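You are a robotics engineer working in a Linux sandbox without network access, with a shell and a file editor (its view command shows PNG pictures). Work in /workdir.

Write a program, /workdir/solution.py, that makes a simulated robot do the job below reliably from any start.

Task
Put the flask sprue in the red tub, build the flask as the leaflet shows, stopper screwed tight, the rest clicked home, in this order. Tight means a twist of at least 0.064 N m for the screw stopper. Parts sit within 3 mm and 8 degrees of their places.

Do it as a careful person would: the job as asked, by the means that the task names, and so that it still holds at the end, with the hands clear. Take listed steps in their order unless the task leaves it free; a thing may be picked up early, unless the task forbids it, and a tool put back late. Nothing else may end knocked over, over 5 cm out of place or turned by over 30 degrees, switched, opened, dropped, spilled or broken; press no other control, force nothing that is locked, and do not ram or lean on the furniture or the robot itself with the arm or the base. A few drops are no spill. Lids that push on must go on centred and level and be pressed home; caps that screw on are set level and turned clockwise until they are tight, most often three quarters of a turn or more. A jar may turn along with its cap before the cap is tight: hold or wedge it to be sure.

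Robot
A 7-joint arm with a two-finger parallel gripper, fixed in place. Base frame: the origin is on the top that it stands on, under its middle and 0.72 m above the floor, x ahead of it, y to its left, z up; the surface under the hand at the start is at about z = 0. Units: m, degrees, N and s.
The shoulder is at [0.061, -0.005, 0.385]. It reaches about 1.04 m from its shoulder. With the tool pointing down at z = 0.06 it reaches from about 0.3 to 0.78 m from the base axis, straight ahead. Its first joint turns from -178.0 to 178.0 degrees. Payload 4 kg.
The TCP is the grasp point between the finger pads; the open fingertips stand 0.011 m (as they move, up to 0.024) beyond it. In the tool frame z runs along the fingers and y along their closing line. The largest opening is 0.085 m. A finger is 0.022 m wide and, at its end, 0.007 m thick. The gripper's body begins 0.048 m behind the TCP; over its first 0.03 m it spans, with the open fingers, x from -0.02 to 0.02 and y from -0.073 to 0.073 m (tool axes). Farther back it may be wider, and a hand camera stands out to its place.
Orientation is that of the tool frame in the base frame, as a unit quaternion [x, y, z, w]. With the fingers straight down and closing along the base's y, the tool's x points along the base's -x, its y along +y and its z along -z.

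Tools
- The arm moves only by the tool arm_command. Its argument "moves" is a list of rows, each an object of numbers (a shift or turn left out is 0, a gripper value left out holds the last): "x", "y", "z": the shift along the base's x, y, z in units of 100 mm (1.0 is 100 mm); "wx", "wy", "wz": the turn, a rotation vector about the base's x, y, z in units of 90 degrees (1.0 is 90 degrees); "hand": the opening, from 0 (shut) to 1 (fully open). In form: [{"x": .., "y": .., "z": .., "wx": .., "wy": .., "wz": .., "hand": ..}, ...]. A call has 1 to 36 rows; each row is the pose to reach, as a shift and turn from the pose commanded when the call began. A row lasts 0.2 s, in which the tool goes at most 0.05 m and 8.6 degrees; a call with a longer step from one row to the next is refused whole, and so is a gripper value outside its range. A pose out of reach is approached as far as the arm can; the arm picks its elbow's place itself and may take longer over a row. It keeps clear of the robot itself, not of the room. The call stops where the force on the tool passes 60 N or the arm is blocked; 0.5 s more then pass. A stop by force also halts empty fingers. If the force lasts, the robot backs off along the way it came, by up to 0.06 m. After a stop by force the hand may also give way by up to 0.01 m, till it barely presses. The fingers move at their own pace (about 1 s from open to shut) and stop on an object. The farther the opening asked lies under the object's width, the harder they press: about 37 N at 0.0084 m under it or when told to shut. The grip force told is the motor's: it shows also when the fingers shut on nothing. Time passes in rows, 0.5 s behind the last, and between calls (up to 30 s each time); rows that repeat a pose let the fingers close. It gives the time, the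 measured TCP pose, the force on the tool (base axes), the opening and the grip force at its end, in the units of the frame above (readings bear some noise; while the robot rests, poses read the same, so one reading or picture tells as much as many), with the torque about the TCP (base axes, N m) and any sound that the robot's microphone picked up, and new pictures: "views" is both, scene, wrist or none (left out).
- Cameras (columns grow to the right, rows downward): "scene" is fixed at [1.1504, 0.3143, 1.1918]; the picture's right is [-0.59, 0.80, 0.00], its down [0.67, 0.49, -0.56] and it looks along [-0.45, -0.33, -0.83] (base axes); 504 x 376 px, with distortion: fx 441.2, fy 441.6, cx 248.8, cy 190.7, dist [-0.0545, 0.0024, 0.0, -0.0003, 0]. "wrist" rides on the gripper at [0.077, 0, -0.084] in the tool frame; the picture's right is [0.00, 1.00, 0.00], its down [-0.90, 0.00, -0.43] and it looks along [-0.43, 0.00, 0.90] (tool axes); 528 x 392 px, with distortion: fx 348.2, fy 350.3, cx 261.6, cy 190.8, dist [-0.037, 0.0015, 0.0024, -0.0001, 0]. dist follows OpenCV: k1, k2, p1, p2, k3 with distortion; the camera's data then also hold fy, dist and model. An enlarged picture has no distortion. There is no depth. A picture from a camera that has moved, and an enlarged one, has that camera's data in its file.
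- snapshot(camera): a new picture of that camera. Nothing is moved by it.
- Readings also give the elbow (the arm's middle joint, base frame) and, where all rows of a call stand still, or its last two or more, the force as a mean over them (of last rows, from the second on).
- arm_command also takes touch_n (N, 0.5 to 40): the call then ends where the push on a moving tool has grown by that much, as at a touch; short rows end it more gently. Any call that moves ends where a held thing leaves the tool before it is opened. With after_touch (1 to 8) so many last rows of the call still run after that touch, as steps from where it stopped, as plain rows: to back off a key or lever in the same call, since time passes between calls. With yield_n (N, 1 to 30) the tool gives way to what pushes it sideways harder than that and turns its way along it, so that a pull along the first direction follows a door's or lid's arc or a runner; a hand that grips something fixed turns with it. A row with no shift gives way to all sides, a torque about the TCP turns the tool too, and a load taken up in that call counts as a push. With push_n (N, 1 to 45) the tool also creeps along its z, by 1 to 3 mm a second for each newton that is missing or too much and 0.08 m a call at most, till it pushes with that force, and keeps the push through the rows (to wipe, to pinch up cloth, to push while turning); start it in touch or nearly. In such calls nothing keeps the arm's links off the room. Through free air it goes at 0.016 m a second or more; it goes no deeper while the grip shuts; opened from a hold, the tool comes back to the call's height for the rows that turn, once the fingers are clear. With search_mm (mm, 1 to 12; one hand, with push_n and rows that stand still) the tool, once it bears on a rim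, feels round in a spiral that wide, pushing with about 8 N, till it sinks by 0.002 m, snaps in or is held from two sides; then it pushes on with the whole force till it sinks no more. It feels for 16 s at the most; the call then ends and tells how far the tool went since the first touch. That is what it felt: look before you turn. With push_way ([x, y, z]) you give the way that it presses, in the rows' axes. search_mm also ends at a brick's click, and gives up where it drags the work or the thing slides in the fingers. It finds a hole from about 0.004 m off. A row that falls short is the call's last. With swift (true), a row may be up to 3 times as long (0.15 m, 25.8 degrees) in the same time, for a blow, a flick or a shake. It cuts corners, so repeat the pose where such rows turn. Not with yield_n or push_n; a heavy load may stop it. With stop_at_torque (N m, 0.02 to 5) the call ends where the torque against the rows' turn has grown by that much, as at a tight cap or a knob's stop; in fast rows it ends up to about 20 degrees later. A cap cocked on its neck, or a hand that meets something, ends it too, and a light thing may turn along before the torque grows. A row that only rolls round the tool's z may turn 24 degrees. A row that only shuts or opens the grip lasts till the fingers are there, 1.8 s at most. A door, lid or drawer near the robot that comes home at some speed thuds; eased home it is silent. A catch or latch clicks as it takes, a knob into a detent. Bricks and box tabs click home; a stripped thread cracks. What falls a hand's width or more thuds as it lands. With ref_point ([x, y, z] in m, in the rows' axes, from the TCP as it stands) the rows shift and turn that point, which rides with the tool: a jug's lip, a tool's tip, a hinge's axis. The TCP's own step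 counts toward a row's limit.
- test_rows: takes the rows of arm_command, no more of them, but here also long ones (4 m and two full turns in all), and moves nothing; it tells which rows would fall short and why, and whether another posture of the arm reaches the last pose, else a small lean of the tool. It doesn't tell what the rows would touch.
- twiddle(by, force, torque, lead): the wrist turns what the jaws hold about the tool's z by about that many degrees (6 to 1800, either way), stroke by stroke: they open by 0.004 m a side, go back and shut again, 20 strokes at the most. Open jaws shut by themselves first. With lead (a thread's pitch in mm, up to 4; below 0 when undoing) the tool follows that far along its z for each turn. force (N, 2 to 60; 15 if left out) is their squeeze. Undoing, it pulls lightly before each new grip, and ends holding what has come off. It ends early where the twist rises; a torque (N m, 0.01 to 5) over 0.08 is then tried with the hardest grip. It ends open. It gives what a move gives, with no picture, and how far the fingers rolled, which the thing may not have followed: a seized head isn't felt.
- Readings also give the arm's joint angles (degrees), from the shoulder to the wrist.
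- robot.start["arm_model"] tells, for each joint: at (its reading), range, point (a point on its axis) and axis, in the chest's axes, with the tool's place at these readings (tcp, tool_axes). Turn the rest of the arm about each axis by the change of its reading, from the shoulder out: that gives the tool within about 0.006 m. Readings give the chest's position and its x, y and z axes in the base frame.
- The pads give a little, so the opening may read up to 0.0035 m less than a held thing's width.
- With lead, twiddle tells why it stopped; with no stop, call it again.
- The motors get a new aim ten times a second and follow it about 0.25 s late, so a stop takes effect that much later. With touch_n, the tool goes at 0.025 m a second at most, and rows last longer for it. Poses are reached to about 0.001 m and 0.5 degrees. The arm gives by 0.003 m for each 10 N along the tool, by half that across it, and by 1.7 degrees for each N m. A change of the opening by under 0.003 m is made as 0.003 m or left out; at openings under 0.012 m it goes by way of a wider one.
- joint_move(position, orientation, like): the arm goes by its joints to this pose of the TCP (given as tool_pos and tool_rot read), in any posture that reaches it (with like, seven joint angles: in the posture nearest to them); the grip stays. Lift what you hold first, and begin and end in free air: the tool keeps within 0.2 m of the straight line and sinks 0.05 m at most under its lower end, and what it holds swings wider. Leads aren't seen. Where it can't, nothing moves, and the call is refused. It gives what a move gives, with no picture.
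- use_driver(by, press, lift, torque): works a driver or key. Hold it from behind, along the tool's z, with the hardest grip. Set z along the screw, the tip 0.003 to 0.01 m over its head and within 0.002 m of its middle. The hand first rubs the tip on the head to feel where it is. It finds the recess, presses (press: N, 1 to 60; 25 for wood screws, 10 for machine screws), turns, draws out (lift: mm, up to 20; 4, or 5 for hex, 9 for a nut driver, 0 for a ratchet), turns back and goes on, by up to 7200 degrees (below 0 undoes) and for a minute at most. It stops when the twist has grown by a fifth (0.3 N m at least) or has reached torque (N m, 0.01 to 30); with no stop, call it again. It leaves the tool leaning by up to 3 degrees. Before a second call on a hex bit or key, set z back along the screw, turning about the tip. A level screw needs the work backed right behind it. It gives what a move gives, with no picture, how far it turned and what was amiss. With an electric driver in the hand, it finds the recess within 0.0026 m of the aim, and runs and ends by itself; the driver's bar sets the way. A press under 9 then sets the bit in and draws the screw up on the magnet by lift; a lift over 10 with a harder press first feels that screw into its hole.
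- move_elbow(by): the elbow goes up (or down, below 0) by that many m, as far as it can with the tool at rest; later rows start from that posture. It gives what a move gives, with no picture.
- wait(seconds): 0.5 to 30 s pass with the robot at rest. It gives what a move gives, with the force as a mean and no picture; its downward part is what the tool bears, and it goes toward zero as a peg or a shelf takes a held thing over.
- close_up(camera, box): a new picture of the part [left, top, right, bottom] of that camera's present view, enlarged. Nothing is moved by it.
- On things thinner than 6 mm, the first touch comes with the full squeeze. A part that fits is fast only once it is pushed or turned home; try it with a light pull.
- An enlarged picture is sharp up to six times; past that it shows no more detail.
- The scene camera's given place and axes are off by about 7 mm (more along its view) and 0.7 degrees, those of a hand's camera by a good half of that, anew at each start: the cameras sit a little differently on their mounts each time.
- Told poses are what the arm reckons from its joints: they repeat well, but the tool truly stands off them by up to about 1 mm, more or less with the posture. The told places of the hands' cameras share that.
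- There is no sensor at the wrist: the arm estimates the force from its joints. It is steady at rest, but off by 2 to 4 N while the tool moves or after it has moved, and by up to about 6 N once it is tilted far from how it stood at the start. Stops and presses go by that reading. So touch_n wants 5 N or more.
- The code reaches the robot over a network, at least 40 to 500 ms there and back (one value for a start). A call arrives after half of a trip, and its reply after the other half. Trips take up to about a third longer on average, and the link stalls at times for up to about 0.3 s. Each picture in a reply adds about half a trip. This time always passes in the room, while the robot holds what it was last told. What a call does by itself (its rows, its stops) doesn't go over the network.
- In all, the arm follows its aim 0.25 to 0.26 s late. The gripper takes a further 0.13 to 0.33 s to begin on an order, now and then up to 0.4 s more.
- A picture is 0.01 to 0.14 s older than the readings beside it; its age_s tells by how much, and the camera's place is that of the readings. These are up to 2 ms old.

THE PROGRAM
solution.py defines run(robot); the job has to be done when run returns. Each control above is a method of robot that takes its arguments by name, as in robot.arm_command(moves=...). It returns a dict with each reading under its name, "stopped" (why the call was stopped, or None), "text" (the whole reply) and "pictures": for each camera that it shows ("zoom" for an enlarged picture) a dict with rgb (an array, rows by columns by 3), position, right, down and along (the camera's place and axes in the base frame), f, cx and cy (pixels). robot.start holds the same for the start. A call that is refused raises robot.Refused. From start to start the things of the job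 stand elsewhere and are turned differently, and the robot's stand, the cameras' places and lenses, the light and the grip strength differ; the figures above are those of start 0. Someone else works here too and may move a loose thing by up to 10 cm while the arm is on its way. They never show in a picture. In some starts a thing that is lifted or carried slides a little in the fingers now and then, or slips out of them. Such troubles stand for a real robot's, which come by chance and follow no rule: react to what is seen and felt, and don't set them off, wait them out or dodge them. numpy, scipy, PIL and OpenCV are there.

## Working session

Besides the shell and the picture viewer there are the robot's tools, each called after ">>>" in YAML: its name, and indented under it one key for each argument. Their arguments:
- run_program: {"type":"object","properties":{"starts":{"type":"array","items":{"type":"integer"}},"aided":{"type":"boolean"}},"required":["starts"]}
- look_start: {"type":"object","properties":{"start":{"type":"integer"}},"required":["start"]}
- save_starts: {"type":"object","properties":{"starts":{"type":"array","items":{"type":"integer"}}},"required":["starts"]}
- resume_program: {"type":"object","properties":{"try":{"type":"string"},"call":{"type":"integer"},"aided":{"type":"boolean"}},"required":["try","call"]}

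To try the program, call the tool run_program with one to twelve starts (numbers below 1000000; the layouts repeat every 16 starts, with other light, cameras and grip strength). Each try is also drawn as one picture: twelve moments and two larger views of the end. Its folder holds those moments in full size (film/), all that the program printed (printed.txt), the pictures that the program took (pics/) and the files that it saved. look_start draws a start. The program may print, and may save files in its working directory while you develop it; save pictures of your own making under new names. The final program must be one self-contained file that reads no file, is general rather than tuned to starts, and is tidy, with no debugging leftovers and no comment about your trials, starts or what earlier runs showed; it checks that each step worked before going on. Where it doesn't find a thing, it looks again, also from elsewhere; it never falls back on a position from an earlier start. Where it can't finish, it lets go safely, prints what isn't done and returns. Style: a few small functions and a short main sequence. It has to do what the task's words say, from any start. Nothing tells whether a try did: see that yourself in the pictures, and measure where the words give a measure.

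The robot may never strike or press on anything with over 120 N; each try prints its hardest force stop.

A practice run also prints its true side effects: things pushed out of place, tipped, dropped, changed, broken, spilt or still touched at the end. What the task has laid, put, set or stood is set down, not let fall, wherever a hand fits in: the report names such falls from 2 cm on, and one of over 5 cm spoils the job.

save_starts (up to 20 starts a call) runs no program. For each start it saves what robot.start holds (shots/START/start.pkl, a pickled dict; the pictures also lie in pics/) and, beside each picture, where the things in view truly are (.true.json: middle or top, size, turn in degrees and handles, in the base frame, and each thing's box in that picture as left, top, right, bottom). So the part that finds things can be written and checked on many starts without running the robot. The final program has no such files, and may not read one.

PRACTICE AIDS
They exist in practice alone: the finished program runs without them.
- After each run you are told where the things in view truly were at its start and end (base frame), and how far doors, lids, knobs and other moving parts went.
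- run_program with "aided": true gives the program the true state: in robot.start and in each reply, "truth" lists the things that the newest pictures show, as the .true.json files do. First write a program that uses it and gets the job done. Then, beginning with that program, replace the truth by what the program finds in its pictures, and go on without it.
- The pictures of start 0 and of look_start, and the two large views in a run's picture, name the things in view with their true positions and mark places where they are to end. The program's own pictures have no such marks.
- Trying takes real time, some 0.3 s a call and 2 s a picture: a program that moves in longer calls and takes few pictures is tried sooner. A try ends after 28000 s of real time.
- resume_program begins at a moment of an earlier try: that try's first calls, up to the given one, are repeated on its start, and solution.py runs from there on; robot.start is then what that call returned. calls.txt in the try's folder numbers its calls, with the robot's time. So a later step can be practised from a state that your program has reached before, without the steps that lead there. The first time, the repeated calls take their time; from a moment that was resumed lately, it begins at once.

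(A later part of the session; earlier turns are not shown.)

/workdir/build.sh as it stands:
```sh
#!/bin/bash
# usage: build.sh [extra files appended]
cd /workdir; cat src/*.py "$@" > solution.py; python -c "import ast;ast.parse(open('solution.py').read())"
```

```bash
cd /workdir; ./build.sh; wc -l solution.py src/*.py
```

```text
  1527 solution.py
   101 src/00_head.py
   132 src/10_geom.py
    85 src/20_arm.py
   228 src/30_plan.py
   193 src/40_see.py
   188 src/45_find.py
   269 src/50_handle.py
   331 src/60_job.py
  3054 total
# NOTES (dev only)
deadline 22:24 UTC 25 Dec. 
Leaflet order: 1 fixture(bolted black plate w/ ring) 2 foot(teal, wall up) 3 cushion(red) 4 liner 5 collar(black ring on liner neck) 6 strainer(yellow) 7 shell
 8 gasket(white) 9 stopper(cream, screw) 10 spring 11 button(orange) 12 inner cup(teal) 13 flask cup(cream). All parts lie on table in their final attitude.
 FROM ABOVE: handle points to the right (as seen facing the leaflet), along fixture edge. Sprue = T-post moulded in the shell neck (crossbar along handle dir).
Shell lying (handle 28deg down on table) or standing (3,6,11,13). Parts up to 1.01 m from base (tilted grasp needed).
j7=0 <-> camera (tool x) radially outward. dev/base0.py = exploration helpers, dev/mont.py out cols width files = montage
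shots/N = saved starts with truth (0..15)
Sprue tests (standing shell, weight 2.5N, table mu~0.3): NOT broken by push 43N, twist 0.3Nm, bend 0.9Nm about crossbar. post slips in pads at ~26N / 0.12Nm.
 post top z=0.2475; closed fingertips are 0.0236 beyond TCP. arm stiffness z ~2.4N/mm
Profiles mm (r,z): foot base r49 z0-8, wall 41.4-43.2 top20, floor~5, inner ring 21.8-24.2 top14.2 | cushion r20.5 chamf 19@20 dish 13@20,12@17 | liner r39, shoulder flat r27.2@155.3, neck r19 top169 inner 14.8/16.2
 collar 27/19.4 h10 | strainer flange 19.1 z30-36,18.2@37, inner13, body14.4 | spring 6.6/4.2 h20 | inner cup 25, 23.2@30 | gasket 22/16.4 h8 | stopper r21 z11-25 recess 12.4/11.4 floor20 hole7
 button 11, 10@16 | cup 34.6 z0-22, 28.8@50, 27.1@52.  Fixture bolts at +-53.2mm (bright hex tops z~8) -> hand-eye calibration targets (need lateral offsets too).
close_up returns no readings. Real time ~0.25 s per sim s + 2 s/picture. Elbow wanders when rolling the tool in rows; joint_move(like) resets.
```

```bash
cd /workdir; cat src/00_head.py src/10_geom.py src/20_arm.py
```

```text
"""Take the sprue out of the flask's shell, put it in the tub and build the flask on its fixture."""
import contextlib
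import itertools
import re
from dataclasses import dataclass

import cv2
import numpy as np
from scipy.optimize import least_squares
from scipy.spatial.transform import Rotation


class Trouble(Exception):
    """A step did not work."""


# ---------------------------------------------------------------- the parts

# Ranges of brightness, redness and blueness, counted from those of the table.
COLOURS = {
    "wood": [(-0.9, 0.45), (-0.07, 0.08), (-0.11, 0.08)],
    "red": [(-1.6, 0.2), (0.33, 0.9), (-0.06, 0.25)],
    "orange": [(-0.6, 0.6), (0.12, 0.5), (-0.5, -0.02)],
    "yellow": [(-2.2, 0.8), (-0.15, 0.14), (-1.6, -0.22)],
    "teal": [(-1.0, 0.55), (-0.9, -0.27), (0.1, 0.35)],
    "mint": [(-0.1, 0.9), (-0.7, -0.27), (0.1, 0.35)],
    "white": [(0.3, 1.2), (-0.25, -0.08), (-0.02, 0.3)],
    "paper": [(-0.5, 0.8), (-0.22, -0.09), (0.04, 0.25)],
    "black": [(-2.5, -0.15), (-0.24, -0.08), (0.1, 0.3)],
    "steel": [(-2.5, 1.2), (-0.25, -0.1), (0.12, 0.3)],
}


@dataclass
class Part:
    """A turned part. Its section is in mm; entry, release and seat count from the table, all else from its underside."""
    colour: str
    section: list
    width: float            # across the place where it is gripped
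    tip: float              # height of the fingertips in that grip
    entry: float = 0.0      # where it first meets the flask
    seat: float = 0.0       # where it is home
    release: float = 0.0    # where it is let go, if the fingers cannot follow it home
    aside: float = 0.0      # from its axis to the grip, if it is taken by its wall
    play: float = 0.014     # how much wider the hand opens round it
    snap: float = 0.0       # the push that clicks it home
    press: float = None     # the opening at which the fingertips bear on its top
    rests: tuple = (0,)     # the tilts in which it can come to rest after a fall
    leans: tuple = (45, 55, 35, 90, 105, 120)   # the angles from its axis at which the hand may take it when it lies
    rolls: tuple = (0,)                         # and how far round that axis from straight above
    skews: tuple = (20, 40, 60, 90)             # how far askew it may be grabbed when it lies, just to move it
    yaws: tuple = tuple(range(0, 360, 15))      # the ways round that the hand may take it when it stands

    def __post_init__(self):
        self.section = np.array(self.section) / 1000
        self.radius, self.height = self.section.max(axis=0)
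        self.shoulder = self.section[self.section[:, 0] == self.radius, 1].max()
        self.sharp = 0.07 if self.height > 0.18 else 0.12
        self.release, self.opening = self.release or self.seat, min(self.width + self.play, 0.085)


PARTS = {
    "sprue": Part("mint", [(0, 0), (3.7, 0), (3.7, 63), (0, 63)], width=0.008, tip=0.0205, rests=(90,),
                  leans=(90, 75, 105, 60, 120, 45, 135), skews=(20, 40)),
    "foot": Part("teal", [(0, 0), (49, 0), (49, 8), (43.2, 8), (43.2, 20), (41.4, 20), (41.4, 4), (24.2, 4),
                          (24.2, 14.2), (21.8, 14.2), (21.8, 4), (0, 4)],
                 width=0.0042, tip=0.0097, entry=0.013, seat=0.006, aside=0.0422, play=0.01),
    "cushion": Part("red", [(0, 3), (12, 3), (13, 0), (19, 0), (20.5, 1.5), (20.5, 18.5), (19, 20), (13, 20), (12, 17), (0, 17)],
                    width=0.041, tip=0.006, entry=0.0205, seat=0.010, release=0.0145, press=0.022, rests=(0, 90)),
    "liner": Part("steel", [(0, 0), (39, 0), (39, 131), (37, 141), (33, 149), (27.2, 155.3), (19, 155.3), (19, 169),
                            (16.2, 169), (14.8, 167.5), (14.8, 156), (36, 130), (36, 10), (0, 10)],
                  width=0.038, tip=0.157, entry=0.031, seat=0.0225, rests=(0, 90),
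                  leans=(80, 85, 90, 75), rolls=(0, 20, 40, 52), skews=(0,)),
    "collar": Part("black", [(19.4, 0), (27, 0), (27, 10), (19.4, 10)],
                   width=0.0105, tip=0.002, entry=0.1915, seat=0.178, release=0.1895, aside=0.0217, play=0.01, press=0.042),
    "strainer": Part("yellow", [(0, 0), (14.4, 0), (14.4, 30), (19.1, 30), (19.1, 36), (18.2, 37), (13, 37), (13, 2), (0, 2)],
                     width=0.038, tip=0.023, entry=0.1915, seat=0.1615, release=0.166, press=0.022, rests=(0, 81, 180)),
    "shell": Part("mint", [(45, 0), (48, 0), (48, 138), (46.3, 150), (43.2, 160), (39, 170), (34.4, 178.5), (31, 178.5),
                           (31, 185), (29.5, 186.5), (25.5, 186.5), (25.5, 195), (24.2, 195), (22.3, 192.5), (22.3, 185.5),
                           (20.6, 185), (20.6, 179), (31, 174), (45, 138)],
                  width=0.0515, tip=0.1875, entry=0.199, seat=0.014, snap=26.0, press=0.042, rests=(0, 90),
                  leans=(80, 85, 90, 75), rolls=(0, 20, 40, 52), skews=(), yaws=(60, 75, 90, 105, 120, 240, 255, 270, 285, 300)),
    "gasket": Part("white", [(16.4, 0), (22, 0), (22, 8), (16.4, 8)],
                   width=0.0092, tip=0.0013, entry=0.209, seat=0.199, release=0.2077, aside=0.0174, play=0.008, snap=30.0, press=0.021),
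    "stopper": Part("white", [(0, 0), (16, 0), (16, 11), (21, 11), (21, 25), (12.4, 25), (11.4, 24), (11.4, 20), (7, 20),
                              (7, 10), (0, 10)],
                    width=0.042, tip=0.006, entry=0.209, seat=0.2005, release=0.2065, rests=(0, 90, 180)),
    "spring": Part("steel", [(4.2, 0), (6.6, 0), (6.6, 20), (4.2, 20)],
                   width=0.013, tip=0.009, entry=0.226, seat=0.211, release=0.2165, rests=(0, 90)),
    "button": Part("orange", [(0, 11), (7.3, 11), (7.3, 0), (11, 0), (11, 15), (10, 16), (0, 16)],
                   width=0.022, tip=0.007, entry=0.231, seat=0.220, snap=15.0, press=0.0, rests=(0, 90, 180)),
    "inner cup": Part("teal", [(0, 28), (22.7, 28), (22.7, 0), (25, 0), (25, 28.2), (23.2, 30), (0, 30)],
                      width=0.050, tip=0.004, entry=0.236, seat=0.209, press=0.0, rests=(0, 90, 180), rolls=(0, 20), skews=(20, 40)),
    "cup": Part("white", [(0, 50), (26.6, 50), (26.6, 38), (32.4, 22), (32.4, 0), (34.6, 0), (34.6, 22), (28.8, 38), (28.8, 50),
                          (27.1, 52), (0, 52)],
                width=0.069, tip=0.004, entry=0.239, seat=0.194, release=0.195, snap=15.0, press=0.0, rests=(0, 102, 180),
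                rolls=(0, 20), skews=()),
}
ORDER = list(PARTS)[1:]


# ---------------------------------------------------------------- geometry

UP = np.array([0.0, 0.0, 1.0])
SHOULDER = np.array([0.06, 0.0, 0.385])
UPPER_ARM, FOREARM, HAND = 0.4208, 0.3143, 0.3095
CAMERA_AT = np.array([0.077, 0.0, -0.0845])
CAMERA_AXES = np.array([[0.0, -0.903, -0.43], [1.0, 0.0, 0.0], [0.0, -0.43, 0.903]])


def turn(axis, degrees):
    axis = np.asarray(axis, float)
    return Rotation.from_rotvec(axis / np.linalg.norm(axis) * np.radians(degrees)).as_matrix()


def heading(degrees):
    return np.array([np.cos(np.radians(degrees)), np.sin(np.radians(degrees)), 0.0])


def bearing(vector):
    return np.degrees(np.arctan2(vector[1], vector[0]))


def wrap(degrees):
    return (degrees + 180.0) % 360.0 - 180.0


def attitude(yaw, lean=0.0):
    """Tool axes with a level closing line, the camera towards yaw and the fingers leaning that way."""
    out, s, c = heading(yaw), np.sin(np.radians(lean)), np.cos(np.radians(lean))
    return np.column_stack([c * out + s * UP, [out[1], -out[0], 0.0], s * out - c * UP])


def yaw_and_lean(axes):
    yaw = bearing(axes[:, 1]) + 90.0
    return yaw, np.degrees(np.arctan2(axes[:, 2] @ heading(yaw), -axes[2, 2]))


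class Thing:
    """Where a thing is: the middle of its underside and its axes. Tilted by 90 degrees, its top points along its yaw."""

    def __init__(self, at, yaw=0.0, tilt=0.0, spin=0.0, axes=None):
        self.at = np.array(at, float)
        self.axes = turn(UP, yaw) @ turn([0, 1, 0], tilt) @ turn(UP, spin) if axes is None else axes
        self.upright, self.lying = self.axes[2, 2] > 0.7, abs(self.axes[2, 2]) <= 0.7
        self.yaw = bearing(self.axes[:, 2 if self.lying else 0])

    def point(self, height):
        return self.at + height * self.axes[:, 2]

    def seen_from(self, position, axes):
        return Thing(axes.T @ (self.at - position), axes=axes.T @ self.axes)

    def carried_to(self, position, axes):
        return Thing(position + axes @ self.at, axes=axes @ self.axes)


def extent(part, axes, way):
    """How far the part, turned so, reaches this way from its middle."""
    along = way @ axes
    return (part.section @ [np.hypot(*along[:2]), along[2]]).max() - part.height / 2 * along[2]


def resting(part, spot, axes):
    """The part as it rests with these axes, its middle over the spot."""
    return Thing(spot + extent(part, axes, -UP) * UP - part.height / 2 * axes[:, 2], axes=axes)


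def carrying(hold, place):
    """The tool pose at which a thing, held so, is at this place."""
    axes = place.axes @ hold.axes.T
    return place.at - axes @ hold.at, axes


def fingertip(opening):
    """How far the fingertips stand beyond the TCP at this opening."""
    return np.sqrt(0.0575 ** 2 - (opening / 2 - 0.0057) ** 2) - 0.0328


def posture(position, axes, like=(0.0,) * 7):
    """The joint angles for this tool pose with the elbow up and the wrist turned most like that."""
    arm = position - HAND * axes[:, 2] - SHOULDER
    span = np.linalg.norm(arm)
    bend = np.arccos(np.clip((span ** 2 - UPPER_ARM ** 2 - FOREARM ** 2) / (2 * UPPER_ARM * FOREARM), -1.0, 1.0))
    lift = np.arccos(arm[2] / span) - np.arctan2(FOREARM * np.sin(bend), UPPER_ARM + FOREARM * np.cos(bend))
    local = attitude(bearing(arm), 180.0 - np.degrees(lift + bend)).T @ axes
    wrists = [np.degrees([np.arctan2(side * local[1, 2], -side * local[0, 2]),
                          side * np.arccos(np.clip(local[2, 2], -1.0, 1.0)),
                          np.arctan2(side * local[2, 1], side * local[2, 0])]) for side in (1, -1)]
    wrist = min(wrists, key=lambda angles: abs(angles[0] - like[4]))
    return np.r_[bearing(arm), np.degrees(lift), 0.0, np.degrees(bend), wrist]


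def stance(joints):
    """Tool position, tool axes, elbow and wrist at these joint angles."""
    angles = np.radians(joints) * [1, 1, -1, 1, -1, 1, -1]
    axes, points = np.eye(3), [SHOULDER]
    for length, pair in zip((UPPER_ARM, FOREARM, HAND), angles[:6].reshape(3, 2)):
        axes = axes @ Rotation.from_euler("ZY", pair).as_matrix()
        points.append(points[-1] + length * axes[:, 2])
    return points[3], axes @ turn(UP, 180.0 - joints[6]), points[1], points[2]


def legs(start, end, size):
    """Postures from one to the other, no joint turning by more than this between two of them, or the last by twice that."""
    return np.linspace(start, end, int(np.abs((end - start) * [1, 1, 1, 1, 1, 1, 0.5]).max() / size) + 2)


def within_reach(position, axes):
    """The nearest position on the same level at which the wrist is neither too far nor too near."""
    arm = position - HAND * axes[:, 2] - SHOULDER
    least, most = np.sqrt(np.maximum(np.array([0.272, 0.724]) ** 2 - arm[2] ** 2, 0.01))
    out = np.hypot(arm[0], arm[1])
    return position + heading(bearing(arm)) * (np.clip(out, least, most) - out)


def supple(position, axes, margin=0.0):
    """Whether the wrist's joints stay clear of their ends at this pose."""
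    return (np.abs(posture(position, axes)[4:]) < np.array([170.0, 114.0, 170.0]) - margin).all()


def reachable(position, axes):
    """Whether the tool can take this pose and rise from it."""
    return all(np.allclose(within_reach(p, axes), p) and supple(p, axes, [20, 3, 3]) for p in (position, position + 0.06 * UP))


def line(start, end, step):
    """The poses from one pose to another, close enough together to be the rows of a move."""
    shift, spin = end[0] - start[0], Rotation.from_matrix(end[1] @ start[1].T).as_rotvec()
    count = int(max(np.linalg.norm(shift) / step, np.degrees(np.linalg.norm(spin)) / 7.5)) + 1
    return [(start[0] + shift * k, Rotation.from_rotvec(spin * k).as_matrix() @ start[1]) for k in np.arange(1, count + 1) / count]


# ---------------------------------------------------------------- the arm

class Arm:
    """The robot's controls in metres and tool axes, with the latest readings and sounds."""

    def __init__(self, robot):
        self.robot, self.heard, self.mount, self.lens = robot, [], np.zeros(6), robot.start["pictures"]["wrist"]
        self.holding, self.hold, self.asked, self.wood = None, None, 0.085, None
        self.read(robot.start)

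    def read(self, reply):
        self.position = np.array(reply["tool_pos"])
        self.axes = Rotation.from_quat(reply["tool_rot"]).as_matrix()
        self.force = np.array(reply["wrist_force"])
        self.opening, self.squeeze, self.joints = reply["grip_width"], reply["finger_force"], reply["joint angles"]
        self.stopped = reply["stopped"] or ("out of reach" if "out of reach" in reply["text"] else None)
        self.heard += re.findall(r"heard: (.*)", reply["text"])
        return reply

    def follow(self, poses, opening=None, step=0.04, **options):
        """Pass through the poses along straight lines. False if the arm was stopped on the way."""
        self.asked = self.asked if opening is None else opening
        poses = [pose for leg in zip([(self.position, self.axes), *poses], poses) for pose in line(*leg, step)]
        for first in range(0, len(poses), 36):
            rows = []
            for position, axes in poses[first:first + 36]:
                spin = Rotation.from_matrix(axes @ self.axes.T).as_rotvec(degrees=True)
                numbers = np.r_[(position - self.position) * 10, spin / 90].tolist()
                rows.append(dict(zip(("x", "y", "z", "wx", "wy", "wz"), numbers)))
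                if opening is not None:
                    rows[-1]["hand"] = float(np.clip(opening / 0.085, 0.0, 1.0))
            self.read(self.robot.arm_command(moves=rows, **options))
            if self.stopped:
                return False
        return True

    def move(self, position, axes=None, step=0.03, **options):
        return self.follow([(position, self.axes if axes is None else axes)], step=step, **options)

    def settle(self, position, axes):
        """Go there, then make up for what the arm fell short."""
        return self.move(position, axes) and self.move(position, axes)

    def rise(self, by, **options):
        return self.move(self.position + by * UP, **options)

    def grip(self, opening):
        self.follow([(self.position, self.axes)], opening=opening)

    def gripping(self):
        return self.opening > self.asked + 0.002

    def has_heard(self, sound):
        return any(sound in sounds for sounds in self.heard)

    def push(self, force, rows=6, **options):
        """Press straight down with this force."""
        self.follow([(self.position, self.axes)] * rows, push_n=force, push_way=[0, 0, -1], **options)

    def swing(self, goal):
        """Go to this posture by the joints, in short legs, so that the elbow stays up."""
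        there = np.abs(goal - self.joints).max() < 12 and np.linalg.norm(stance(goal)[0] - self.position) < 0.01
        for joints in () if there else legs(self.joints, goal, 50)[1:]:
            position, axes = stance(joints)[:2]
            try:
                self.read(self.robot.joint_move(position=position.tolist(), like=joints.tolist(),
                                                orientation=Rotation.from_matrix(axes).as_quat().tolist()))
            except self.robot.Refused:
                self.move(position, axes)
            if self.stopped:
                return False
        return True

    def look(self, at=None, size=0.0):
        """A picture from the hand's camera, enlarged to show a ball of this size round that point."""
        rows, across = self.lens["rgb"].shape[:2]
        box = np.array([0, 0, across, rows])
        if at is not None:
            seen = (at - self.position - self.axes @ CAMERA_AT) @ self.axes @ CAMERA_AXES
            half = np.clip(self.lens["f"] * size / 2 / seen[2] / rows, 0.085, 0.5) * box[2:]
            middle = np.clip(seen[:2] / seen[2] * self.lens["f"] + box[2:] / 2, half, box[2:] - half)
            box = np.r_[middle - half, middle + half].astype(int)
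        return View(self.robot.close_up(camera="wrist", box=box.tolist())["pictures"]["zoom"], self)
```

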